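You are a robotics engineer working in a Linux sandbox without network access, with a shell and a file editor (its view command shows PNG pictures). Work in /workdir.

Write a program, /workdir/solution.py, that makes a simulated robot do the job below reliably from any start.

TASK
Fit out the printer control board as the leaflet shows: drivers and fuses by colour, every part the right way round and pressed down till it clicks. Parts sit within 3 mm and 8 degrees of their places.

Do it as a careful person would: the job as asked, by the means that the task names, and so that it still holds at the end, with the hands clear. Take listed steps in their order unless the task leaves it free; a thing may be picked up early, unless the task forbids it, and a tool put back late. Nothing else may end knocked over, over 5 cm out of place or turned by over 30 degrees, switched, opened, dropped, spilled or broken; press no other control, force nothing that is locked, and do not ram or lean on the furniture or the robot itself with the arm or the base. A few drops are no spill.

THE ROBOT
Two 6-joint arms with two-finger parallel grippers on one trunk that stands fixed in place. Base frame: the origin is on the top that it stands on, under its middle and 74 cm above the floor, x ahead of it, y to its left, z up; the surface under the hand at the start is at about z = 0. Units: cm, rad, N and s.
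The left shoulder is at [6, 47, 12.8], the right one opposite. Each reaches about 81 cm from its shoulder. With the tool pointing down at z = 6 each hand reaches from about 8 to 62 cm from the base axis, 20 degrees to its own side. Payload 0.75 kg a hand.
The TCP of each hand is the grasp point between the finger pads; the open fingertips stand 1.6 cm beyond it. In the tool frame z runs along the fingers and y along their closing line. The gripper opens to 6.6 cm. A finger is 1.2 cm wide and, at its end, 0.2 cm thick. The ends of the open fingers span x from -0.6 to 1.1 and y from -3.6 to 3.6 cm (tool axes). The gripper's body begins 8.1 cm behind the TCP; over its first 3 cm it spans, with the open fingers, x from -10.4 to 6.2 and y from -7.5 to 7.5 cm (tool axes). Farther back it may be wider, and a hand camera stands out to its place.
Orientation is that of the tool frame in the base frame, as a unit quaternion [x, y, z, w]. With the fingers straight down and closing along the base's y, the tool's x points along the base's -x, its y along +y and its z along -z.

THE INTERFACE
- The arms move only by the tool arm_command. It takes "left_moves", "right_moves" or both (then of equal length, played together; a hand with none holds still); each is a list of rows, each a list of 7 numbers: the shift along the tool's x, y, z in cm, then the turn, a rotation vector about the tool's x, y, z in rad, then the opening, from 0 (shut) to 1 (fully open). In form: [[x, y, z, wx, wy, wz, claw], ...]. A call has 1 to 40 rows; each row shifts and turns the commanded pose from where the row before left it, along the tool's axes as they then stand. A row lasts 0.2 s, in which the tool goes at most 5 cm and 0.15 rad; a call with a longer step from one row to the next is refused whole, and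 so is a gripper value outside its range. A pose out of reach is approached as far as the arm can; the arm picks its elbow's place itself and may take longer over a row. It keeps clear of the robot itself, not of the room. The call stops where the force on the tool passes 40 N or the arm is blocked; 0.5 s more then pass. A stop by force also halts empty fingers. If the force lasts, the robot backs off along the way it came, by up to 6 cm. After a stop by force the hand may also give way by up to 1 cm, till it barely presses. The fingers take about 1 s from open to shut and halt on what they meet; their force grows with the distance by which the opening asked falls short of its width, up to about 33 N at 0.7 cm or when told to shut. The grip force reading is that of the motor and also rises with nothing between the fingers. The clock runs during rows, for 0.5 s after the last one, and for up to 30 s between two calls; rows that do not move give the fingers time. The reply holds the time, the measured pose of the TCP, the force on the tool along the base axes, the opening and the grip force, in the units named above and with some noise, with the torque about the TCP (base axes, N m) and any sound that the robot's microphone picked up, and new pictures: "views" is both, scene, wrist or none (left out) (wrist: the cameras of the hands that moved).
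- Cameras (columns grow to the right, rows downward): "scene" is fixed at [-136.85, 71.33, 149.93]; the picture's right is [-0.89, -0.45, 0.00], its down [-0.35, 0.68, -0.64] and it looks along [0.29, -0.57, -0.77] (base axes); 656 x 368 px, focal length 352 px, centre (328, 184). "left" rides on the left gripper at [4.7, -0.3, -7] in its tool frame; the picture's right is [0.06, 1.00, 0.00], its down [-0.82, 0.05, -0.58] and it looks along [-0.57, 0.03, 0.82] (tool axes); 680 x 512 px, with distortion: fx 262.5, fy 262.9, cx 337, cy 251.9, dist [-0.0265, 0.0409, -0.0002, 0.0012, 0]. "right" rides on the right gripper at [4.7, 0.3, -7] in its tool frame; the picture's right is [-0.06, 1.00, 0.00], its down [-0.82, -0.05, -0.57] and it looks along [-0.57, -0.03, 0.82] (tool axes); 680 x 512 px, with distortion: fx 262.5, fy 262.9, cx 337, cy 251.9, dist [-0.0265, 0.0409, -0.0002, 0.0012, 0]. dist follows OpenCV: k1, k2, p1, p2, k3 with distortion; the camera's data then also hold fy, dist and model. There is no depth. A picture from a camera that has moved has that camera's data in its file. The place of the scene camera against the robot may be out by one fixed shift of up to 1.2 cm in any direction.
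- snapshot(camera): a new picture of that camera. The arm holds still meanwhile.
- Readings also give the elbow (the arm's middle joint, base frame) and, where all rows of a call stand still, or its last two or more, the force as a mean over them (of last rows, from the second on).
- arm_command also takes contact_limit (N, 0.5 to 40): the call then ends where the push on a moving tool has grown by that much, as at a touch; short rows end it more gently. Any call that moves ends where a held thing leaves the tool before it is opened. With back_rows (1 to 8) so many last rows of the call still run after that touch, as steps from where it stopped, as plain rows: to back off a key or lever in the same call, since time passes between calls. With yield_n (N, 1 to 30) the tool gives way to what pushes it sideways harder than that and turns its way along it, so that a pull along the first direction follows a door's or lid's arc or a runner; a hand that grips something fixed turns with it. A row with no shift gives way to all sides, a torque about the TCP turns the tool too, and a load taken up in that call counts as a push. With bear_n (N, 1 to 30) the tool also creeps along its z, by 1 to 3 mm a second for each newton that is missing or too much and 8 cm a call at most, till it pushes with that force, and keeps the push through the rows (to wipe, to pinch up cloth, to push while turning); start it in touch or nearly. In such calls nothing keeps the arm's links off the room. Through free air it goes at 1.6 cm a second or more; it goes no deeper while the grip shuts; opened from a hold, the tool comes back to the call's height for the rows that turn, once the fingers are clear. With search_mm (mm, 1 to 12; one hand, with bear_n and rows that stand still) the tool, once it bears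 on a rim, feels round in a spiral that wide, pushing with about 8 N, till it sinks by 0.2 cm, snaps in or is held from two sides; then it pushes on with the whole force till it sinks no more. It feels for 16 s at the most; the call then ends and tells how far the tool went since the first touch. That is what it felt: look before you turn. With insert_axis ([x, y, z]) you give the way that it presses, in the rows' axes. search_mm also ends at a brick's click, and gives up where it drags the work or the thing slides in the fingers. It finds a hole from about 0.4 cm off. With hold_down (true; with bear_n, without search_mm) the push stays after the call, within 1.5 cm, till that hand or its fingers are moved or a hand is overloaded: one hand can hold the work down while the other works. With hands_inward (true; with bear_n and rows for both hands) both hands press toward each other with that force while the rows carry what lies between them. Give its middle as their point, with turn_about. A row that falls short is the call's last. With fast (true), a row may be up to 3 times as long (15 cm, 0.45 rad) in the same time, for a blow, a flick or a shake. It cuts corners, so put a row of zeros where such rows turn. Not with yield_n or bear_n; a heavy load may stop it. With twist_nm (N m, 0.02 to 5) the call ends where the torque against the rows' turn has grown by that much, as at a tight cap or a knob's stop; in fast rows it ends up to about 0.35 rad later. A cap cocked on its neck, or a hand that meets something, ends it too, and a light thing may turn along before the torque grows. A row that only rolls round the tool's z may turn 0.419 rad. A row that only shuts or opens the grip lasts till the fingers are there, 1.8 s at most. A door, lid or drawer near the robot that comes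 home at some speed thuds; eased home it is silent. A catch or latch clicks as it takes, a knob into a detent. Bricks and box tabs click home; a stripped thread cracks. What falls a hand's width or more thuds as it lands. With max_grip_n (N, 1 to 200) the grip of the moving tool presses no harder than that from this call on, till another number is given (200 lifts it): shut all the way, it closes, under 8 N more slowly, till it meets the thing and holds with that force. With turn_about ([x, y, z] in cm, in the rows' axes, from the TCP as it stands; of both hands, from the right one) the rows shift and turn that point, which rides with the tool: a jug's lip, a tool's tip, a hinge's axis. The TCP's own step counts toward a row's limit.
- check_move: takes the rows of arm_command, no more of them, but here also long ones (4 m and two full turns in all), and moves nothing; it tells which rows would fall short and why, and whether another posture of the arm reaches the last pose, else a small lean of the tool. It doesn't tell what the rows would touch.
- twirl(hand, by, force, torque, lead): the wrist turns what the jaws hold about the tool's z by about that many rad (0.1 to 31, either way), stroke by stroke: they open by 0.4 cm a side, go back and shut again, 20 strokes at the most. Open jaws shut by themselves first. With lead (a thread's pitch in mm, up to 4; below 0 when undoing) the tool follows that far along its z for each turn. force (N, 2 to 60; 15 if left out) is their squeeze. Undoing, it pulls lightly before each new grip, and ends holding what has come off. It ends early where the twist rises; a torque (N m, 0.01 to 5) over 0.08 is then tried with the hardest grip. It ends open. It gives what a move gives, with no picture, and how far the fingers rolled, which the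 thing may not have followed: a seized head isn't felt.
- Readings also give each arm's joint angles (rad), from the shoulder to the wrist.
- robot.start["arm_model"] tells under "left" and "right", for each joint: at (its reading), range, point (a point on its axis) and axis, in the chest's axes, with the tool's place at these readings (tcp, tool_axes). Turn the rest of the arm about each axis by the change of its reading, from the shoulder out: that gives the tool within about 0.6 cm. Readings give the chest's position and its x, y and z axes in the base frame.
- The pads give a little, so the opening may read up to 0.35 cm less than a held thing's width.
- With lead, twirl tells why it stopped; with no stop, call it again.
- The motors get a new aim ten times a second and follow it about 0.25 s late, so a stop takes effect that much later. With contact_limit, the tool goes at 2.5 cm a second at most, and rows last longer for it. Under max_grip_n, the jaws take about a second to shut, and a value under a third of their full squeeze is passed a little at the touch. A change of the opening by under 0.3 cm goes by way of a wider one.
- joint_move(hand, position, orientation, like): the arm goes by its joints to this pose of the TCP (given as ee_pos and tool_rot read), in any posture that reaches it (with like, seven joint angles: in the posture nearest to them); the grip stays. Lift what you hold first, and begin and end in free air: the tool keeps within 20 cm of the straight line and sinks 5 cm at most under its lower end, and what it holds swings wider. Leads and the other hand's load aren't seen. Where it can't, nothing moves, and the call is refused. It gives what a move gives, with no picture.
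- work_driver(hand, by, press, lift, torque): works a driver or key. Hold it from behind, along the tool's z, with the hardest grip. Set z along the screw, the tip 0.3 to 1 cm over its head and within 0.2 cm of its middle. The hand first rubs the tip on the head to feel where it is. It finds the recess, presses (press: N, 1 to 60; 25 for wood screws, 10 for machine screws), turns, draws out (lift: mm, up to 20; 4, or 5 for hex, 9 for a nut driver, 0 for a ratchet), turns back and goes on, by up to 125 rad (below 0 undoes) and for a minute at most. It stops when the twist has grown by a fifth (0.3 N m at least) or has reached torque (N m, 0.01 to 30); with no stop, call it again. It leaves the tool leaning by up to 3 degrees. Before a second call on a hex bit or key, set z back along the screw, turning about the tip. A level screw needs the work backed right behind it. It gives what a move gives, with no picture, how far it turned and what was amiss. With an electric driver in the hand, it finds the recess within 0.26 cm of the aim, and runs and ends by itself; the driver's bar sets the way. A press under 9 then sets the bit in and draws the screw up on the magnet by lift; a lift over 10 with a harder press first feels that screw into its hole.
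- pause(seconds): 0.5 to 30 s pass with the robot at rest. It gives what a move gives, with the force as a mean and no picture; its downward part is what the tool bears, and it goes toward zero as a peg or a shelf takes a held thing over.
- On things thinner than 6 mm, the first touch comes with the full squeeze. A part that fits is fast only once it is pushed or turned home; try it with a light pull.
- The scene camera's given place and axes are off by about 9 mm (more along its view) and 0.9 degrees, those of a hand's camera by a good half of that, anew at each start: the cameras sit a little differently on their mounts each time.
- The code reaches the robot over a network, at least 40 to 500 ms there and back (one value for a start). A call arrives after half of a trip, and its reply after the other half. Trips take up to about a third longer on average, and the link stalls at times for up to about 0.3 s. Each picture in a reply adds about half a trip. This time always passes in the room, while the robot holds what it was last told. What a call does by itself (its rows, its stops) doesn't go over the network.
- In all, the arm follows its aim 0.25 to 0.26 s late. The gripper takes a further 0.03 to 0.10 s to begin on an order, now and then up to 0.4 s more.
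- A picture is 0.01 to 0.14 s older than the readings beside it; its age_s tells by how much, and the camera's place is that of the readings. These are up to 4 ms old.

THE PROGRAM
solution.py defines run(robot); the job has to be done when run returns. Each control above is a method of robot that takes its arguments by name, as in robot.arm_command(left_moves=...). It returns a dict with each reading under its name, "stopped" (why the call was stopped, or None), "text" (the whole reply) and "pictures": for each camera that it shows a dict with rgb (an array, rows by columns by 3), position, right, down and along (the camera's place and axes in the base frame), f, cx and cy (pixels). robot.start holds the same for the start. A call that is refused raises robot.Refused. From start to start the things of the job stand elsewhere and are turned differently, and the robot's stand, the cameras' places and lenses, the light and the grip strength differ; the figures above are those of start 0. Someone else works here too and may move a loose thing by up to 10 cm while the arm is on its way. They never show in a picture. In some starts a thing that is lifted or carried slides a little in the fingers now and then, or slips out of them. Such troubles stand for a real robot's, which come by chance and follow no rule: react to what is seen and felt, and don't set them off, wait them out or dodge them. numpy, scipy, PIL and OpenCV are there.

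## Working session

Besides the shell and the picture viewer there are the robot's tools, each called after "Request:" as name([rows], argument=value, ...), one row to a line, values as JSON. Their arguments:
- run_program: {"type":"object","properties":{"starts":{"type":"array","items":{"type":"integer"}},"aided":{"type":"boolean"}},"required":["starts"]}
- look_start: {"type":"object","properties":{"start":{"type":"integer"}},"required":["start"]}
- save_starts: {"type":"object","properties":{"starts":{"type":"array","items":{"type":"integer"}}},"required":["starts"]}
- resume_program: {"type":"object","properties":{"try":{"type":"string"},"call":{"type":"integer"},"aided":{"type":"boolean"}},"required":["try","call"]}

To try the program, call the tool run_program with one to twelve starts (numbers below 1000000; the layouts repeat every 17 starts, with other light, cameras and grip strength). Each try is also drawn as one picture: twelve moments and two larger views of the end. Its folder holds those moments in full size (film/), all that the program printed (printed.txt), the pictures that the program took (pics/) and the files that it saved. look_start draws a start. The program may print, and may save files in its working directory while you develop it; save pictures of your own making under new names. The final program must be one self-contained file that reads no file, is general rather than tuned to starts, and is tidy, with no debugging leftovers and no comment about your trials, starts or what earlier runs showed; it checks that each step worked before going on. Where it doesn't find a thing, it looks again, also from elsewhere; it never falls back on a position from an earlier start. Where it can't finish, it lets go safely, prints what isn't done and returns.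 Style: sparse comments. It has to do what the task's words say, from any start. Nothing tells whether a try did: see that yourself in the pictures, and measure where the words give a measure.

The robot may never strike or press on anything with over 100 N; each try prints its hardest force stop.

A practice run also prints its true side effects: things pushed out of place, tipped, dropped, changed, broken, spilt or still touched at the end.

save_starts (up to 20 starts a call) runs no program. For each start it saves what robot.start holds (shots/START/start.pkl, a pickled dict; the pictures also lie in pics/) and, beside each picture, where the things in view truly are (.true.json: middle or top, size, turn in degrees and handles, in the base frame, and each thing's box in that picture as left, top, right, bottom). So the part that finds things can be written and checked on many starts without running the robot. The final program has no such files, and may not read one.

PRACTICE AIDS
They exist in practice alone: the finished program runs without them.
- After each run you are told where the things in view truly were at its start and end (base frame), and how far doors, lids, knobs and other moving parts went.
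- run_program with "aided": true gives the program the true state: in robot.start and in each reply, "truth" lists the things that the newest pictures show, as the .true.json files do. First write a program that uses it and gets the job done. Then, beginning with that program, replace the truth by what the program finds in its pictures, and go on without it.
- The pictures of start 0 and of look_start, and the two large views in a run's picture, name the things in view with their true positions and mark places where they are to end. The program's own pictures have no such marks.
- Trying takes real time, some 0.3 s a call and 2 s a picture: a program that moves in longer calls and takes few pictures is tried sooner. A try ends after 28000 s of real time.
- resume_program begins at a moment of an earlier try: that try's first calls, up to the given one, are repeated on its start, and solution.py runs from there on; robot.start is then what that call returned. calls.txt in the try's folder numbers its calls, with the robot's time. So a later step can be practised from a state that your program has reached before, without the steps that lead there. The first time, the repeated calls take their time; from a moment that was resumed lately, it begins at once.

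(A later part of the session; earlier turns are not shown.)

```bash
cd /workdir; cat src/i_bench.py
```

```text
from h_plan import *

# ---------------------------------------------------------------- what is known of the bench, and looking at it

TABLE = (np.eye(4), (-50, -99, -5), (99, 99, 0), "mat")
ROBOT = [(np.eye(4), (-9, -5.5, 0), (5.5, 5.5, 40), "mat")] + [
    (frame((0, y, 0)), (-8, -half, 0), (front, half, top), "black") for y in (-47, 47)
    for front, half, top in ((13, 8, 18), (16.5, 10.5, 2))]
LOOKOUTS = {"left": [(37, 28), (37, 17), (37, 6), (17, 6), (17, 17), (19, 26)],
            "right": [(37, -42), (37, -31), (37, -20), (37, -9), (16, -9), (14, -20), (16, -29), (24, -41)]}
# Close looks: how the hand leans, and where the top of the part is in the hand's frame.
STANCES = [(-15, (0.5, 0, 2.2)), (0, (-1.5, 0, 2.4)), (0, (0.5, 0, 4.5)), (18, (-0.5, 0, 3)), (-30, (0.5, 0, 4)),
           (35, (0, 0, 4))]


class Trouble(Exception):
    """A step that did not work."""


class Part:
    def __init__(self, name, kind, seat):
        self.name, self.kind, self.seat = name, kind, seat
        self.pose = self.held = None
        self.fitted = self.clicked = self.cleared = False
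        self.score, self.grip, self.failed, self.leads, self.trouble = np.inf, 0, [], [], "not reached"

    @property
    def middle(self):
        return carry(self.pose, self.kind.shape.middle)

    def box(self):
        margin = 0.15 * (self.held is not None)
        return self.pose, self.kind.shape.lo - margin, self.kind.shape.hi + margin, self.kind.colour


def parts_in_order():
    """The leaflet's steps."""
    def plugged(name):
        return Part(name, KINDS[name], frame((*SOCKETS[name].middle[:2], PCB)))

    drivers = [plugged(f"{colour} driver") for colour in DRIVER_X]
    sinks = [Part(f"heat sink of the {each.name}", KINDS["heat sink"], raised(each.seat, 0.76)) for each in drivers]
    others = ["radio", *(f"{colour} fuse" for colour in FUSE_X), "wide plug", "narrow plug", "relay", "stick", "card"]
    return [*drivers, *sinks, *map(plugged, others)]


class Bench:
    def __init__(self, robot):
        self.arms = [Arm(robot, side) for side in ("left", "right")]
        self.board, self.parts = Board(self.arms), parts_in_order()
        self.holders, self.leaflets, self.clutter, self.lookouts = {}, [], [], []
        self.working = None

    def boxes(self, *without):
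        boxes = [TABLE, *ROBOT, *self.leaflets, *self.clutter]
        if self.board.place is not None:
            boxes += [box for shape in (PLATE, *FITTINGS) if shape not in without for box in shape.placed(self.board.pose)]
        boxes += [box for number, pose in self.holders.items() if number not in without for box in HOLDERS[number].placed(pose)]
        return boxes + [part.box() for part in self.parts if part.pose is not None and part not in without]

    def space(self, *without):
        return Space(self.boxes(*without))

    def free_spots(self, part):
        """Places on the mat near the board with much room round them."""
        room = cv2.distanceTransform((~footprint(self.boxes(part)[1:], 0)).astype(np.uint8), cv2.DIST_L2, 5) * CELL
        worth, spots = np.minimum(room, 4) - 0.06 * norm((GRID - (30, 0)) * (1, 2), axis=2), []
        for _ in range(3):
            spots.append(np.r_[GRID.reshape(-1, 2)[worth.argmax()], 0])
            worth[norm(GRID - spots[-1][:2], axis=2) < 10] = -9
        return spots

    @staticmethod
    def parked(arm):
        return arm.reach(frame((27, 36 * arm.sign, 20), facing(-60 * arm.sign * DEG)))

    def go(self, arm, joints, opening=None, then=(), views="none"):
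        """Moves an arm through free air, the other one out of the way."""
        if joints is None:
            raise Trouble("out of reach")
        if self.working not in (None, arm):
            self.go(self.working, self.parked(self.working), OPEN)
        self.working, opening = arm, arm.opening if opening is None else opening
        space = self.space(*(part for part in self.parts if part.held is not None))
        if stopped := arm.follow([*route(arm, joints, space, opening), *then], opening, views):
            raise Trouble(stopped)

    def look(self, arm, joints):
        self.go(arm, joints, OPEN, views="wrist")
        return arm.view()

    def get_bearings(self):
        """Looks over the whole bench with both hands, and calibrates the arms on the board."""
        views, near = [], []
        for arm in self.arms:
            arm.jump(self.parked(arm))
        for arm in self.arms:
            own = [self.look(arm, arm.reach(frame((x, y, 15.5), facing(-90 * arm.sign * DEG)))) for x, y in LOOKOUTS[arm.side]]
            arm.learn_camera(own)
            views += own
            own = [view for view in own if abs(view.camera[1, 3]) < 26]
            self.board.locate(own)
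            for yaw, lean, roll in np.array([(-90, -25, 0), (-10, 0, 15), (-160, -10, -15)]) * DEG:
                R = facing(yaw * arm.sign, lean) @ rot(roll * arm.sign * X)
                joints = arm.reach(frame(self.board.pose[:3, 3] + (0, 3 * arm.sign, 2) - R @ (2.5, 0, 8), R))
                if joints is not None:
                    own.append(self.look(arm, joints))
                    views.append(own[-1])
            near += own
        fitting = self.board.measure(near)
        say("board", self.board.place * (1, 1, 57.3), fitting)  # DEV
        note("calib", place=self.board.place, arms={a.side: dict(errors=a.errors, gain=a.gain, blur=a.blur, mount=a.mount) for a in self.arms})  # DEV
        if fitting < 3:
            raise Trouble("the board was not found")
        self.lookouts = [(view.arm, view.joints) for view in views]
        return views

    def candidates(self, views, kinds, allowed=True):
        """What might be a part of some kinds in some pictures, the likeliest first."""
        trays = [HOLDERS[number].placed(pose)[0] for number, pose in self.holders.items()]
        chart = Chart(views, 1 + 1.3 * footprint(PLATE.placed(self.board.pose), 0) + 0.6 * footprint(trays, 0))
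        allowed = allowed & ~footprint(ROBOT + self.leaflets, 0.5) & (abs(GRID - (28, -6)) < (29, 43)).all(2)
        known, space, found = self.boxes(), self.space(), []
        for kind in kinds:
            for point in chart.spots(kind.colour, known, allowed)[:12]:
                if best := best_views(views, point, 3):
                    found.append(recognise(best, kind, point, space, False, self.slots(kind, point)))
                    found[-1].spot = point
        return sorted(found, key=lambda each: -each.score)

    def take_stock(self, views):
        """Finds the holders, the leaflet, the loose parts and what else lies about."""
        loose = [part for part in self.parts if not part.fitted]
        for part in loose:
            part.pose = None
        chart = Chart(views, 0.6)
        self.holders, self.leaflets, self.clutter = self.holders | chart.holders(), chart.leaflets(), []
        found = self.candidates(views, dict.fromkeys(part.kind for part in loose))

        def taken(point):
            return any(part.pose is not None and norm((part.middle - point)[:2]) < 1.6 for part in loose)

        for part in loose:
            if part.kind.name == "card" and 0 in self.holders:
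                part.pose = self.holders[0] @ SLOTS["card"][0]
        for each in found:
            part = next((part for part in loose if part.kind is each.kind and part.pose is None), None)
            if part and each.fit > 0.2 and not taken(each.middle):
                part.pose, part.score = each.pose, each.score
        for part in loose:
            part.leads = [each for each in found if each.kind is part.kind and not taken(each.middle) and not taken(each.spot)]
        self.clutter = chart.clutter(self.boxes()[1:])
        note("stock", views=[v.index for v in views], boxes=self.boxes())  # DEV

    def slots(self, kind, point):
        """The poses near a point in which a part would stand in the holder or in the board."""
        poses = [self.board.pose @ part.seat for part in self.parts if part.kind is kind and not part.fitted]
        poses += [self.holders[0] @ slot for slot in SLOTS.get(kind.name.split()[-1], ()) if 0 in self.holders]
        return [T for T in poses if norm((T[:3, 3] - point)[:2]) < 2]

    def viewpoint(self, part, point, views):
        """An arm and its joints for a close, free look at a part from another side than before."""
        top = np.r_[point[:2], max(carry(part.pose, part.kind.shape.corners)[:, 2].max(), 1.2)]
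        others, space, options = self.space(part), self.space(), []
        sides = [(view.camera[:2, 3] - point[:2]) / (view.camera[2, 3] - point[2]) for view in views]
        for arm, yaw, (rank, (lean, spot)) in itertools.product(self.arms, range(0, 360, 20), enumerate(STANCES)):
            R = facing(yaw * DEG, lean * DEG)
            hand = frame(top - R @ spot, R)
            joints = arm.reach(hand, 0.05)
            if joints is not None and all(view.arm is arm for view in views):
                eye = arm.camera(joints)[:3, 3]
                alike = sum(np.exp(-(norm((eye - point)[:2] / (eye - point)[2] - side) / 0.55) ** 2) for side in sides)
                travel = 0.15 * abs(joints - arm.joints).max() + 0.5 * (arm is not self.working) - 0.05 * arm.sign * point[1]
                options.append((0.15 * rank + 4 * alike + travel, arm, joints, hand, eye))
        best = (np.inf, None, None)
        for cost, arm, joints, hand, eye in sorted(options, key=lambda option: option[0]):
            if cost < best[0] and space.room(hand, hand_balls(OPEN)) > 0.9:
                hidden = others.cast(eye, ring(*point[:2], 1.6, 1.6, (point[2] + top[2]) / 2) - eye)[1] < 0.97
                best = min(best, (cost + 3 * hidden.mean(), arm, joints), key=lambda option: option[0])
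        return best[1:]

    def place_holders(self, views, point):
        """Corrects the poses of the holders near a point by their slots."""
        for number, pose in self.holders.items():
            if Space(HOLDERS[number].placed(pose)).distances(point[None]).min() < 3:
                space, T = self.space(number), pose
                prior = inv(doubt_about(pose[:3, 3], pose, np.eye(3), (0.4, 0.4, 0.02), (0.001, 0.001, 0.04)))
                for resolution in (4, 10):
                    slots = [slot for slot in map(Shape, zip(HOLDERS[number].solids[1:]))]
                    pairs = [(Crop(view, carry(T, slot.middle), 3, resolution, space), slot)
                             for slot in slots for view in best_views(views, carry(T, slot.middle), 2)]
                    T = refine(pairs, T, prior, pose, slack=0.05)[0]
                say("holder", number, gap(T, pose)[[0, 1, 5]] * (10, 10, 57), quiet=True)  # DEV
                self.holders[number] = on_table(*T[:2, 3], heading(T))

    def examine(self, part):
        """Takes close looks at where a part is thought to be; gives what they show, or None."""
        kind, point, views = part.kind, part.middle, []
        while len(views) < 4:
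            views.append(self.look(*self.viewpoint(part, point, views)))
            if len(views) == 2:
                self.place_holders(views, point)
            if len(views) > 1:
                hints = self.slots(kind, point)
                found = recognise(views, kind, point, self.space(part), True, [part.pose, *hints])
                report("exam", part, found, views, point=point, boxes=self.boxes(part), hints=[part.pose, *hints])  # DEV
                if found.fit < 0.1 * len(views) - 0.3:
                    return None
                if found.fit > kind.sure and found.lead > 0.15:
                    break
        if found.fit < 0.4 * kind.sure:
            return None
        part.pose = found.pose
        self.clutter = [box for box in self.clutter if Space([box]).distances(found.middle[None]).min() > 0.3]
        return found

    def follow_leads(self, part, leads):
        """Examines some candidates for a part and keeps the best."""
        best = None
        for lead in leads:
            if best is None or lead.score > 0.6 * first:
                part.pose = lead.pose if lead.fit > 0.2 else frame(lead.spot * (1, 1, 0) + 0.6 * Z)
                found = self.examine(part)
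                if found and (best is None or found.score > best.score):
                    best, first = found, max(lead.score, 1)
        part.pose = best and best.pose
        return best

    def find(self, part):
        """Makes sure of a part's pose: where it was, else near by, else anywhere."""
        last = None if part.pose is None else part.middle
        leads, part.leads = part.leads, []
        if last is not None:
            rivals = [lead for lead in leads if lead.score > 0.6 * part.score][:1]
            if self.follow_leads(part, [SimpleNamespace(pose=part.pose, score=0, fit=1), *rivals]):
                return
            nearest = sorted(self.lookouts, key=lambda at: norm(carry(at[0].hand(at[1]), 15 * Z - 2 * X) - last))[:4]
            views = [self.look(*at) for at in sorted(nearest, key=lambda at: at[0] is not self.working)]
            allowed = (norm(GRID - last[:2], axis=2) < 15) & ~footprint(self.clutter, 0)
            leads = [lead for lead in self.candidates(views, [part.kind], allowed) if lead.fit > 0]
        if self.follow_leads(part, leads[:4]):
            return
        self.take_stock([self.look(*at) for at in self.lookouts])
        raise Trouble("not found")

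    def board_in(self, view):
        """The board's pose as one picture shows it."""
        pose, pairs = self.board.pose, []
        for owner, shape in self.board.features.items():
            point = carry(pose, shape.middle)
            if norm(point - view.camera[:3, 3]) < 22 and view.window(carry(inv(view.camera) @ pose, shape.corners), 0):
                pairs.append((Crop(view, point, norm(shape.size) / 2 + 0.8, 40, self.space(owner)), shape))
        doubt = doubt_about(view.arm.hand(view.joints)[:3, 3], pose, np.eye(3), 0.15, 0.006)
        return refine(pairs, refine(pairs, pose, inv(doubt), rounds=4, soften=1.5)[0], inv(doubt), pose, slack=0.025)[0]

    def track(self, part, view, pivot, axes, shifts, turns):
        """Fits a part in one picture, near where it is thought to be."""
        patches = [Patch(view, part.kind, part.middle, 40, self.space(part))]
        doubt = doubt_about(pivot, part.pose, axes, shifts, turns)
        return adjust(patches, part.kind, adjust(patches, part.kind, part.pose, doubt, soften=1.5).pose, doubt, part.pose)
```

```bash
cd /workdir; cat src/j_job.py
```

```text
from i_bench import *

# ---------------------------------------------------------------- the job

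PECKS = np.array([(0, 0, 0), (0, 0, 0), (0.22, 0, 0), (-0.22, 0, 0), (0, 0.22, 0), (0, -0.22, 0)])


class Fitter(Bench):
    def come_down(self, arm, hand, opening=None, views="wrist"):
        """Brings a hand to a pose, the last of the way straight from above."""
        above = raised(hand, 1)
        self.go(arm, arm.reach(above, -0.02), opening, arm.line(hand, above, 0.5), views)

    def rise(self, arm, height, views="none"):
        if stopped := arm.follow(arm.line(raised(arm.hand(), height), stride=1), views=views):
            raise Trouble(stopped)

    def let_go(self, part, opening):
        arm = self.working
        if part.held is not None and arm.width > part.grip - 0.15:
            part.pose = arm.hand() @ part.held
        part.held, arm.load = None, np.zeros((0, 3))
        arm.relax(opening)

    def check_hold(self, part):
        part.pose = self.working.hand() @ part.held
        if abs(self.working.width - part.grip) > min(0.25, 0.6 * part.grip):
            raise Trouble("it slipped out")

    def take_hold(self, part, plan):
        arm = plan.arm
        part.failed.append(plan.grasp)
        self.come_down(arm, raised(part.pose @ plan.grasp, 2), max(plan.wide, 2.8))
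        view = arm.view()
        found = self.track(part, view, part.middle, np.eye(3), (0.15, 0.15, 0.04), (0.005, 0.005, 0.03))
        report("pre", part, found, [view], boxes=self.boxes(part))  # DEV
        if found.fit < 0.3 * part.kind.sure or norm(found.middle - part.middle) > 0.6:
            raise Trouble("it has moved")
        part.pose = found.pose
        if plan.wide < 2.5:
            arm.send([], plan.wide)
        miss = arm.settle(part.pose @ plan.grasp, 0.07)
        if miss > 0.35:
            raise Trouble("the fingers met something")
        arm.relax(0)
        report("grip", part, miss=miss, width=arm.width - plan.width, off=gap(arm.hand(), part.pose @ plan.grasp)[:3] * 10)  # DEV
        if abs(arm.width + 0.09 - plan.width) > min(0.16, 0.4 * plan.width):
            arm.relax(min(arm.width + 0.6, OPEN))
            raise Trouble("the grip was wrong")
        ideal = inv(plan.grasp)
        part.held = nudge(ideal, gap(inv(arm.hand()) @ part.pose, ideal) * (1, 0, 1, 0, 1, 0))
        part.grip, arm.load = arm.width, carry(part.held, part.kind.shape.corners)

    def look_at_held(self, part, view):
        """Corrects how a part sits in the fingers."""
        self.check_hold(part)
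        hand = view.arm.hand()
        found = self.track(part, view, hand[:3, 3], hand[:3, :3], (0.06, 0.04, 0.05), (0.01, 0.03, 0.01))
        report("held", part, found, [view], boxes=self.boxes(part))  # DEV
        part.pose, part.held = found.pose, inv(hand) @ found.pose

    def pick(self, part, plan):
        self.take_hold(part, plan)
        self.rise(plan.arm, 2.5, "wrist")
        self.look_at_held(part, plan.arm.view())

    def put_down(self, part, goal, opening):
        arm = self.working
        self.come_down(arm, raised(goal, 0.6) @ inv(part.held), views="none")
        self.check_hold(part)
        arm.follow(arm.line(raised(goal, -0.1) @ inv(part.held), stride=0.3))
        self.let_go(part, opening)
        self.rise(arm, 3)
        part.failed.clear()

    def press(self, arm, point):
        """Presses down, harder and harder, till something clicks."""
        for force in (8, 16, 23, 29):
            if arm.clicked or arm.push(arm.joints, point, -force * Z, np.outer((6, -6, 0), SHAKE)):
                break
            say("press", force, arm.hand()[2, 3], arm.force, arm.clicked, quiet=True)  # DEV
        arm.relax()

    def insert(self, part, plan):
        arm, depth = plan.arm, part.kind.depth
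        seat, goal = inv(self.board.pose) @ plan.goal, plan.goal
        for peck in PECKS:
            self.come_down(arm, raised(goal, depth + 0.6) @ inv(part.held))
            view, arm.clicked = arm.view(), False
            self.look_at_held(part, view)
            goal = self.board_in(view) @ seat
            report("hover", part, goal=goal, board=gap(goal, plan.goal)[:3] * 10)  # DEV

            def miss(height):
                return gap(raised(goal @ frame(peck), height), arm.hand() @ part.held)[[0, 1, 2, 5]]

            for _ in range(3):
                arm.guide(part.pose[:3, 3], np.minimum(miss(depth + 0.25), (1, 1, 0, 1)), (16, -13, 10, -7, 4, 0))
                report("poise", part, miss=miss(depth + 0.25) * (10, 10, 10, 57))  # DEV
                if norm(miss(0)[:2]) < 0.06:
                    break
            arm.guide(part.pose[:3, 3], miss(max(depth - 0.7, -0.1)), (-5, 5, -5, 5, -5, 4, 0))
            report("down", part, miss=miss(0) * (10, 10, 10, 57))  # DEV
            if -miss(0)[2] < max(depth - 0.3, 0.3):
                self.press(arm, goal[:3, 3])
                report("pressed", part, miss=miss(0) * (10, 10, 10, 57), click=arm.clicked)  # DEV
                if arm.clicked or -miss(0)[2] < 0.15:
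                    return
            arm.relax()
            self.rise(arm, depth + 0.6)
        raise Trouble("it did not go in")

    def press_home(self, part):
        """Presses on a part that stands in its seat, with the shut fingers; tells whether it clicked."""
        top, space = part.pose @ frame(part.kind.shape.hi[2] * Z), self.space(part)
        hands = [top @ frame(R=facing(yaw * DEG, lean * DEG)) for yaw in range(45, 360, 90) for lean in (0, -15, 15)]
        cost, arm, hand = min(((strain(arm, hand), arm, hand) for arm in self.arms for hand in hands
                               if space.room(hand, hand_balls(0)) > 0.1), key=lambda option: option[0], default=(np.inf, 0, 0))
        if cost == np.inf:
            raise Trouble("no room to press")
        self.come_down(arm, raised(hand, 0.6), 0, "none")
        arm.clicked = False
        for height in (0.3, -0.15):
            arm.guide(hand[:3, 3], gap(raised(hand, height), arm.hand())[[0, 1, 2, 5]], (-8, 6, -4, 0))
        self.press(arm, hand[:3, 3])
        report("home", part, click=arm.clicked, off=gap(arm.hand(), hand)[:3] * 10)  # DEV
        self.rise(arm, 2)
        return arm.clicked

    def stuck(self, part):
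        foot = carry(inv(self.board.pose) @ part.pose, part.kind.shape.vertices[part.kind.shape.vertices[:, 2] < 0.01])
        return part.pose[2, 2] > 0.985 and foot[:, 2].max() < PCB - 0.35 and over_pcb(foot).any()

    def slide_off(self, part):
        """Works a part whose legs are caught under the PCB to its edge, and puts it on the table."""
        board, kind = self.board.pose, part.kind
        part.pose = frame(part.pose[:3, 3], rot(heading(part.pose) * Z))
        fittings = Space([(inv(board) @ T, lo, hi, colour) for T, lo, hi, colour in self.boxes(part, PLATE)[1:]
                          if norm(carry(T, np.add(lo, hi) / 2) - part.middle) < 14])
        plan = plan_slide(self.arms, kind, part.pose, board, self.space(part), fittings, part.failed)
        if plan.cost == np.inf:
            raise Trouble("no grasp")
        report("slide", part, plan=plan, steps=len(plan.way))  # DEV
        self.take_hold(part, plan)
        arm, force, passed = plan.arm, 5, 0
        way = [frame(arm.hand()[:3, 3] - plan.way[0][:3, 3]) @ hand for hand in plan.way]
        way += [frame((way[-1] - way[max(len(way) - 5, 0)])[:3, 3] * k / 3) @ way[-1] for k in range(1, 8)]
        for _ in range(90):
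            hand = arm.hand()
            passed += np.argmin([norm(gap(each, hand) * (1, 1, 0, 0, 0, 0.5)) for each in way[passed:]])
            self.check_hold(part)
            if passed >= len(plan.way) or not over_pcb(carry(inv(board) @ part.pose, kind.shape.vertices)).any():
                break
            ahead = (way[passed + 4] - hand)[:3, 3] * (1, 1, 0)
            pull = min(force, 25) * ahead / max(norm(ahead), 0.3)
            stopped = arm.push(arm.reach(way[passed + 1], -1), hand[:3, 3], pull, np.outer((0, 1, -1, 1, -1, 0), 0.14 * np.eye(6)[5]))
            moved = norm(gap(arm.hand(), hand) * (1, 1, 0, 0, 0, 1))
            say("drag", passed, force, moved, gap(arm.hand(), way[passed])[[0, 1, 2, 5]], arm.width, quiet=True)  # DEV
            force = max(force + 2 * int(moved < 0.15) - 2 * int(moved > 0.4), 3)
            if stopped or force > 35:
                raise Trouble("it is stuck")
        arm.relax()
        low = arm.hand()[2, 3]
        self.rise(arm, 1)
        if arm.hand()[2, 3] < low + 0.5:
            raise Trouble("it is stuck")
        self.rise(arm, 2)
        self.set_aside(part)

    def set_aside(self, part):
        """Puts a held part on the table, tilted as it is."""
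        arm, space, options = self.working, self.space(part), []
        self.check_hold(part)
        for spot, yaw in itertools.product(self.free_spots(part), np.arange(-180, 180, 30) * DEG):
            R = rot(yaw * Z) @ part.pose[:3, :3]
            goal = frame(spot - (part.kind.shape.vertices @ R[2]).min() * Z, R)
            hand = goal @ inv(part.held)
            options.append((strain(arm, hand) + 0.1 * abs(yaw) + squeeze(space, raised(hand, 0.2), arm.width)[0], goal))
        self.put_down(part, min(options, key=lambda option: option[0])[1], arm.width + 1.2)

    def off_seat(self, part, board):
        """How far a part is from its seat: sideways, upward, and turned."""
        seat = board @ part.seat
        shift = part.middle - carry(seat, part.kind.shape.middle)
        return np.array([norm(shift[:2]), abs(shift[2]), part.kind.turn_between(part.pose, seat)])

    def confirm(self, part, view):
        """Counts a part as fitted if a picture shows it in its seat."""
        board = self.board_in(view)
        found = self.track(part, view, part.middle, np.eye(3), 0.15, 0.05)
        report("check", part, found, [view], boxes=self.boxes(part), seat=board @ part.seat)  # DEV
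        part.pose = found.pose
        if found.fit > 0 and (self.off_seat(part, board) < (0.3, 0.25, 8 * DEG)).all():
            self.accept(part)

    def accept(self, part):
        part.fitted, part.pose = True, self.board.pose @ part.seat
        if self.board.features.pop(SOCKETS.get(part.name), None):
            self.board.features[part] = part.kind.shape.moved(part.seat)
        else:
            self.board.features.pop(next(each for each in self.parts if part.name.endswith(each.name)), None)
        report("done", part)  # DEV

    def advance(self, part):
        """Does the next thing that brings a part nearer to being fitted."""
        self.find(part)
        if (self.off_seat(part, self.board.pose) < (0.3, 0.6 * part.kind.depth + 0.1, 10 * DEG)).all():
            if part.clicked or self.press_home(part):
                return self.accept(part)
        if self.stuck(part):
            return self.slide_off(part)
        seats, space = [self.board.pose @ part.seat @ turn for turn in part.kind.turns], self.space(part)
        plan = min(plan_moves(self.arms, part.kind, part.pose, seats, space, part.failed), key=COST)
        if plan.cost > 9:
            first, onward = plan_stopover(self.arms, part.kind, part.pose, seats, space, self.free_spots(part), part.failed)
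            if first.cost < np.inf and (plan.cost == np.inf or max(first.cost, onward) < plan.cost - 1):
                report("stage", part, plan=first, onward=onward)  # DEV
                self.pick(part, first)
                return self.put_down(part, first.goal, first.loose)
        if plan.cost == np.inf:
            raise Trouble("no grasp")
        report("plan", part, plan=plan)  # DEV
        self.pick(part, plan)
        self.insert(part, plan)
        self.let_go(part, plan.loose)
        self.rise(plan.arm, 2.5, "wrist")
        part.clicked, part.pose = plan.arm.clicked, plan.goal
        if part.clicked:
            self.confirm(part, plan.arm.view())

    def recover(self, part):
        """Gets the hand empty and clear after a step has failed."""
        arm = self.working
        with contextlib.suppress(Trouble):
            if part.held is not None and not self.stuck(part):
                self.set_aside(part)
        if part.held is not None:
            part.pose = arm.hand() @ part.held
            self.let_go(part, min(part.grip + 0.6, OPEN))
            part.pose = raised(part.pose, min(2 - part.middle[2], 0))
        with contextlib.suppress(Trouble):
            self.rise(arm, 2.5)

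    def persist(self, part, step, done):
        for _ in range(9):
            try:
                if done():
                    return
                step(part)
            except Trouble as trouble:
                say("TROUBLE", part.name, trouble)  # DEV
                part.trouble = trouble
                self.recover(part)

    def clear_away(self, part):
        self.find(part)
        if self.stuck(part):
            self.slide_off(part)
        else:
            part.cleared = True

    def work(self):
        self.take_stock(self.get_bearings())
        report("stock", self.parts)  # DEV
        for part in self.parts:
            self.persist(part, self.clear_away, lambda: part.cleared or part.pose is not None and (
                abs(carry(inv(self.board.pose), part.middle)[:2]) > (11.5, 7.7)).any())
        for part in self.parts:
            if wanted(part):  # DEV
              self.persist(part, self.advance, lambda: part.fitted)


def run(robot):
    fitter = Fitter(robot)
    try:
        fitter.work()
        fitter.go(fitter.working, fitter.parked(fitter.working), OPEN)
    except Trouble as trouble:
        print("Stopped:", trouble)
    for part in fitter.parts:
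        if not part.fitted:
            print(f"Not fitted: the {part.name} ({part.trouble})")
```

```bash
cd /workdir; cat src/h_plan.py; cat src/f_space.py
```

```text
from g_scene import *

# ---------------------------------------------------------------- choosing a grasp


@functools.lru_cache
def grasps(kind):
    """Ways to hold a part, in families of one width and direction: (width, hands in the part's frame, costs)."""
    shape, families = kind.shape, []
    for axis in (0, 1):
        across, width = 1 - axis, float(shape.size[axis])
        outer = shape.boxes[shape.boxes[:, 1, axis] > shape.hi[axis] - 0.05]
        face = np.zeros((3600, 3))
        face[:, [across, 2]] = (np.indices((60, 60)).reshape(2, -1).T + 0.5) / 60
        face = (shape.lo + face * shape.size) * (1 - np.eye(3)[axis])
        inside = (outer[:, None, 0] < face) & (face < outer[:, None, 1])
        face = face[inside[..., [across, 2]].all(2).any(0)]
        for sign, tilt in itertools.product((1, -1), np.arange(-180, 180, 7.5) * DEG):
            closing = sign * np.eye(3)[axis]
            along = rot(tilt * closing) @ -Z
            R = np.c_[np.cross(closing, along), closing, along]
            x, _, z = (face @ R).T
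            tips = np.array([(x.mean() + side, 0, z.min() + depth) for side in (0, -0.25, 0.25, -0.5, 0.5)
                             for depth in (0.2, 0.27, 0.34, 0.42, 0.5, 0.6, 0.7, 0.8, 0.9, 1.05, 1.2, 1.5)])
            back, aside = tips[:, 2:] - z, x - tips[:, :1]
            touch = (back > 0) & (aside > -0.485 - 0.36 * back) & (aside < 0.485 + 0.2 * back)
            area = touch.sum(1) * shape.size[across] * shape.size[2] / 3600
            off_axis = abs(touch @ face[:, across]) / (touch.sum(1) + 1)
            costs = 1 / np.sqrt(np.minimum(area, 1.2) + 1e-3) + 1.5 * off_axis + 0.15 * back.max(1)
            costs += 2 * np.maximum(back.min(1) - 0.25, 0) + 0.3 * abs(tips[:, 0] - x.mean())
            order = [k for k in np.argsort(costs) if area[k] > 0.03]
            if order:
                families.append((width, np.array([frame(R @ tips[k], R) for k in order]), costs[order]))
    return families


def strain(arm, hand):
    """A cost for a slanted hand and for joints near their ends; infinite out of reach."""
    slant = np.arccos(max(-1, min(-hand[2, 2], 1))) / DEG
    joints = arm.reach(hand, 0.05) if slant < 62 else None
    if joints is None or arm.reach(raised(hand, 3), 0.02) is None:
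        return np.inf
    return (slant / 42) ** 2 + 0.5 * np.exp(-abs(joints[:, None] - LIMITS) / 0.2).sum()


def roomy(space, hands, width):
    """For some hands close to each other, whether there is room for them, shut on a part."""
    balls = hand_balls(width)
    if space.room(hands[0], balls) < -1.5:
        return np.zeros(len(hands), bool)
    tips = (balls[balls[:, 2] > -0.5, :3] @ hands[:, :3, :3].mT + hands[:, None, :3, 3]).reshape(-1, 3)
    near = space.distances(tips[:1])[:, 0] < 5
    return space.distances(tips, near).min(0, initial=1).reshape(len(hands), -1).min(1) > 0.06


def squeeze(space, hand, width):
    """A cost for how tight it is where the open hand comes straight down, and the opening that suits best."""
    options = [(np.inf, width)]
    for play in (0.55, 0.35, 0.2):
        balls, room = hand_balls(width + 2 * play), 0.4
        for height in (0, 0.5, 1.2, 2.4):
            room = min(room, space.room(raised(hand, height), balls, 0.4))
            if room < 0.03:
                break
        else:
            options.append((0.1 / (room + 0.05) + 0.12 / play, width + 2 * play))
            if room > 0.39:
                break
    return min(options)


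NO_PLAN = SimpleNamespace(cost=np.inf)
COST = operator.attrgetter("cost")


def plan_moves(arms, kind, start, goals, space, failed=()):
    """For each goal, the cheapest arm and grasp that take a part there; grasps like those that failed cost more."""
    usable, plans = [], []
    for (width, hands, costs), arm in itertools.product(grasps(kind), arms):
        if (first := strain(arm, start @ hands[0])) < np.inf:
            first += sum(np.exp(-norm(gap(hands[0], grasp)[3:]) / 0.5) for grasp in failed)
            fits = roomy(space, start @ hands, width)
            if fits.any():
                usable.append((arm, width, hands[fits], first + costs[fits], {}))
    for goal in goals:
        best = NO_PLAN
        seconds = [strain(arm, goal @ hands[0]) for arm, _, hands, *_ in usable]
        for second, (arm, width, hands, costs, taking) in sorted(zip(seconds, usable), key=lambda each: each[0] + each[1][3][0]):
            for k in np.flatnonzero(roomy(space, goal @ hands, width))[:16] if second + costs[0] + 0.9 < best.cost else ():
                if k not in taking and second + costs[k] + 0.9 < best.cost:
                    taking[k] = squeeze(space, start @ hands[k], width)
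                if k in taking and (cost := second + costs[k] + taking[k][0]) + 0.45 < best.cost:
                    leaving, loose = squeeze(space, goal @ hands[k], width)
                    best = min(best, SimpleNamespace(cost=cost + leaving, arm=arm, grasp=hands[k], width=width,
                                                     wide=taking[k][1], loose=loose, goal=goal), key=COST)
        plans.append(best)
    return plans


def stopovers(kind, spots):
    """Poses in which a part rests on the table, each with a cost for how easily it would tip."""
    for up in UPS[:6]:
        heights = kind.shape.vertices @ up
        slender = np.ptp(heights) / sorted(np.ptp(kind.shape.vertices[heights < heights.min() + 0.16], axis=0) + 0.01)[1]
        if slender < 3.5:
            for spot, yaw in itertools.product(spots, range(0, 360, 30)):
                R = lying((up + 0.05 * Z) / norm(up + 0.05 * Z), yaw * DEG)
                yield 0.3 * slender, frame(spot + np.ptp(heights) / 2 * Z - R @ kind.shape.middle, R)


def plan_stopover(arms, kind, start, seats, space, spots, failed):
    """The move to the pose on the table from which a part gets best to its seat."""
    costs, poses = zip(*stopovers(kind, spots))
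    onward = np.min([list(map(COST, plan_moves(arms, kind, seat, poses, space))) for seat in seats], 0)
    plans = plan_moves(arms, kind, start, poses, space, failed)
    best = np.argmin([0.5 * plan.cost + cost + min(later, 30) for plan, cost, later in zip(plans, costs, onward)])
    return plans[best], onward[best]


# ---------------------------------------------------------------- a way off the board for a part that is stuck in it

def over_pcb(points):
    return (abs(points[..., :2]) < PLATE.boxes[1, 1, :2] + 0.1).all(-1)


def way_off(outline, fingers, space):
    """The cost and the steps of the way that slides points of a part and of the fingers off the PCB."""
    pivot, step = outline.mean(0) * (1, 1, 0), 0.125
    cells = np.dstack(np.meshgrid(np.arange(-14, 14, step), np.arange(-10, 10, step), 0, indexing="ij")) + pivot % step
    points, yaws = np.vstack([outline, fingers]) - pivot, np.arange(-5, 6) * 15 * DEG
    rooms = {z: space.distances(cells.reshape(-1, 3) + z * Z).min(0).reshape(cells.shape[:2]) for z in set(points[:, 2].round(2))}
    tolls, free = [], []
    for turned in (points @ rot(-yaw * Z) for yaw in yaws):
        room = np.min([np.roll(rooms[z], -np.rint(point[:2] / step).astype(int), (0, 1))
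                       for point, z in zip(turned, points[:, 2].round(2))], 0)
        tolls.append(step * (1 + (0.25 / np.maximum(room + 0.05, 0.02)) ** 2))
        free.append(~np.any([over_pcb(cells + point) for point in turned[:len(outline)]], 0))
    (columns, rows), tolls = cells.shape[:2], np.ravel(tolls)
    lengths = {1: 1, rows: 1, rows - 1: 1.4, rows + 1: 1.4, rows * columns: 2}
    graph = diags([(tolls[k:] + tolls[:-k]) / 2 * length for k, length in lengths.items()], list(lengths), format="csr")
    costs, onward, _ = dijkstra(graph, False, np.flatnonzero(free), True, min_only=True)
    nodes = [len(yaws) // 2 * rows * columns + norm(cells - pivot, axis=2).argmin()]
    while onward[nodes[-1]] >= 0:
        nodes.append(onward[nodes[-1]])
    return costs[nodes[0]], [frame(cells[i, j], rot(yaws[k] * Z)) @ frame(-pivot)
                             for k, i, j in zip(*np.unravel_index(nodes, np.shape(free)))]


def plan_slide(arms, kind, start, board, space, fittings, failed):
    """The arm, the upright grasp on a part's top and the hand's way that bring the part off the board."""
    shape, best = kind.shape, NO_PLAN
    top = shape.boxes[shape.boxes[:, 1, 2] > shape.hi[2] - 0.45]
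    lo, hi = top[:, 0].min(0), top[:, 1].max(0)
    corners = carry(inv(board) @ start, ring(*shape.middle[:2], *shape.size[:2], 0)) * (1, 1, 0) + (PCB + 0.05) * Z
    outline = np.linspace(corners, np.roll(corners, 1, 0), 6, endpoint=False).reshape(-1, 3)
    lowest = max(lo[2], PCB - start[2, 3]) + 0.1
    for axis, height in itertools.product((0, 1), np.unique(np.minimum(lowest + np.array([0, 0.25, 0.65]), hi[2] - 0.3))):
        width, closing = float(hi[axis] - lo[axis]), np.eye(3)[axis]
        hands = [frame((*(lo + hi)[:2] / 2, height), np.c_[np.cross(Z, sign * closing), sign * closing, -Z]) for sign in (1, -1)]
        if squeeze(space, start @ hands[0], width)[0] == np.inf:
            continue
        fingers = carry(inv(board) @ start @ hands[0], hand_balls(width)[:, :3])
        toll, steps = way_off(outline, fingers[fingers[:, 2] < 3], fittings)
        for arm, hand in itertools.product(arms, hands):
            way = [board @ step @ inv(board) @ start @ hand for step in steps]
            sideways = sum(abs((b - a)[:3, 3] @ a[:3, 0]) for a, b in zip(way, way[1:])) / (0.125 * len(way))
            taking, wide = squeeze(space, way[0], width)
            cost = 0.15 * toll + taking + 2 * sideways + 0.6 / (hi[2] - height) + max(strain(arm, each) for each in way)
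            cost += sum(norm(gap(hand, grasp)) < 0.2 for grasp in failed) * 1.5
            best = min(best, SimpleNamespace(cost=cost, arm=arm, grasp=hand, width=width, wide=wide, loose=wide, way=way), key=COST)
    return best
from e_board import *

# ---------------------------------------------------------------- free space and ways through it

# Balls (x, y, z, radius) that cover the gripper's rail, camera, bracket and wrist.
BODY = np.array([(x, y, -9.2, 0.8) for x in (-2.1, 1.4) for y in np.linspace(-7.3, 7.3, 9)]
                + [(x, y, z, 0.8) for x, z in ((3.5, -9), (5, -8.5), (5.7, -9.6)) for y in (-0.9, 0.9)]
                + [(x, y, z, 1.2) for x, z in ((-5, -10.3), (-7.3, -10.5), (-9.4, -11), (-10.7, -13), (-11, -15.5))
                   for y in (-2.6, 0, 2.6)]
                + [(0, y, -11.5, 2.2) for y in (-6, 6)] + [(0, 0, z, 5.2) for z in (-15, -19, -23)])


@functools.lru_cache
def hand_balls(width):
    rings = np.vstack([finger(width, side, (0, 0.4, 0.9, 1.5, 2.2, 3, 4, 5.2, 6.8)) for side in (-1, 1)])
    points = np.linspace(rings[:, :2], rings[:, 2:], 4).reshape(-1, 3)
    return np.vstack([np.c_[points, -0.05 * points[:, 2]], BODY])


class Space:
    """Obstacles as boxes, each a frame with its least and most corner and its colour."""

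    def __init__(self, boxes):
        frames, lo, hi, self.colours = map(np.array, zip(*boxes))
        self.axes, self.halves = frames[:, :3, :3], (hi - lo) / 2
        self.middles = frames[:, :3, 3] + np.einsum("kij,kj->ki", self.axes, (lo + hi) / 2)

    def cast(self, origin, rays):
        """For each ray, the colour that it meets first and after how many of its lengths."""
        ahead, spokes = rays.mean(0) / norm(rays.mean(0)), self.middles - origin
        spread = np.arccos(np.min(rays @ ahead / norm(rays, axis=1)) - 1e-9)
        aside = norm(np.cross(spokes, ahead), axis=1) * np.cos(spread) - spokes @ ahead * np.sin(spread)
        near = aside < norm(self.halves, axis=1)
        start, way = -spokes[near, None] @ self.axes[near], rays @ self.axes[near] + 1e-9
        middle, half = -start / way, abs(self.halves[near, None] / way)
        enter, leave = np.maximum.reduce((middle - half).T).T, np.minimum.reduce((middle + half).T).T
        lengths = np.where((0 < enter) & (enter < leave), enter, np.inf)
        return self.colours[near][lengths.argmin(0)], lengths.min(0)

    def distances(self, points, which=slice(None)):
        beyond = abs((points - self.middles[which, None]) @ self.axes[which]) - self.halves[which, None]
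        return norm(np.maximum(beyond, 0), axis=2) + np.minimum(beyond.max(2), 0)

    def room(self, T, balls, enough=3.0):
        """How far balls that ride with a frame stay from the nearest obstacle."""
        points = carry(T, balls[:, :3])
        extent = (abs(self.axes) @ self.halves[..., None])[..., 0] + enough
        near = (abs(points - self.middles[:, None]) < extent[:, None] + balls[:, 3:]).all(2)
        boxes, used = near.any(1), near.any(0)
        return (self.distances(points[used], boxes) - balls[used, 3]).min(initial=enough)


def lifted(arm, joints, height, righting):
    """Joint readings that bring a hand up to a height, upright by a share, and in as far as it must come."""
    hand = arm.hand(joints)
    inward = (np.array([24, 22 * arm.sign, 0]) - hand[:3, 3]) * (1, 1, 0)
    for pull in 0.35 * righting + np.arange(0, 0.6, 0.03):
        shift = pull * inward + max(height - hand[2, 3], 0) * Z
        found = arm.reach(nudge(hand, np.r_[shift, righting * np.cross(Z, hand[:3, 2])]))
        if found is not None and abs(found - joints).max() < 2:
            return found
    return joints - 0.02 * max(height - hand[2, 3], 0) * np.eye(6)[1]


def route(arm, goal, space, opening):
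    """The lowest way to the goal that keeps the hand and its load well clear."""
    balls = np.vstack([hand_balls(arm.width), hand_balls(opening), np.c_[arm.load, np.zeros(len(arm.load))]])
    ends = [arm.hand(joints) for joints in (arm.joints, goal)]
    rooms, tips = np.array([space.room(end, balls) for end in ends]), np.array(ends)[:, :3, 3]
    best = (-np.inf, [])
    for height, righting in ((0, 0), (5, 0), (8, 0), (11, 0), (10, 0.4), (14, 0.7), (19, 1)):
        path = arm.sweep([arm.joints, *(lifted(arm, joints, height, righting) for joints in (arm.joints, goal)), goal])
        hands = [arm.hand(q) for a, b in zip([arm.joints] + path, path) for q in ((a + b) / 2, b)]
        spare = min(space.room(hand, balls) - min(2, *(rooms - 0.3 + 0.2 * norm(tips - hand[:3, 3], axis=1)))
                    for hand in hands)
        best = max(best, (spare, path), key=lambda option: option[0])
        if spare >= 0:
            break
    return best[1]
```

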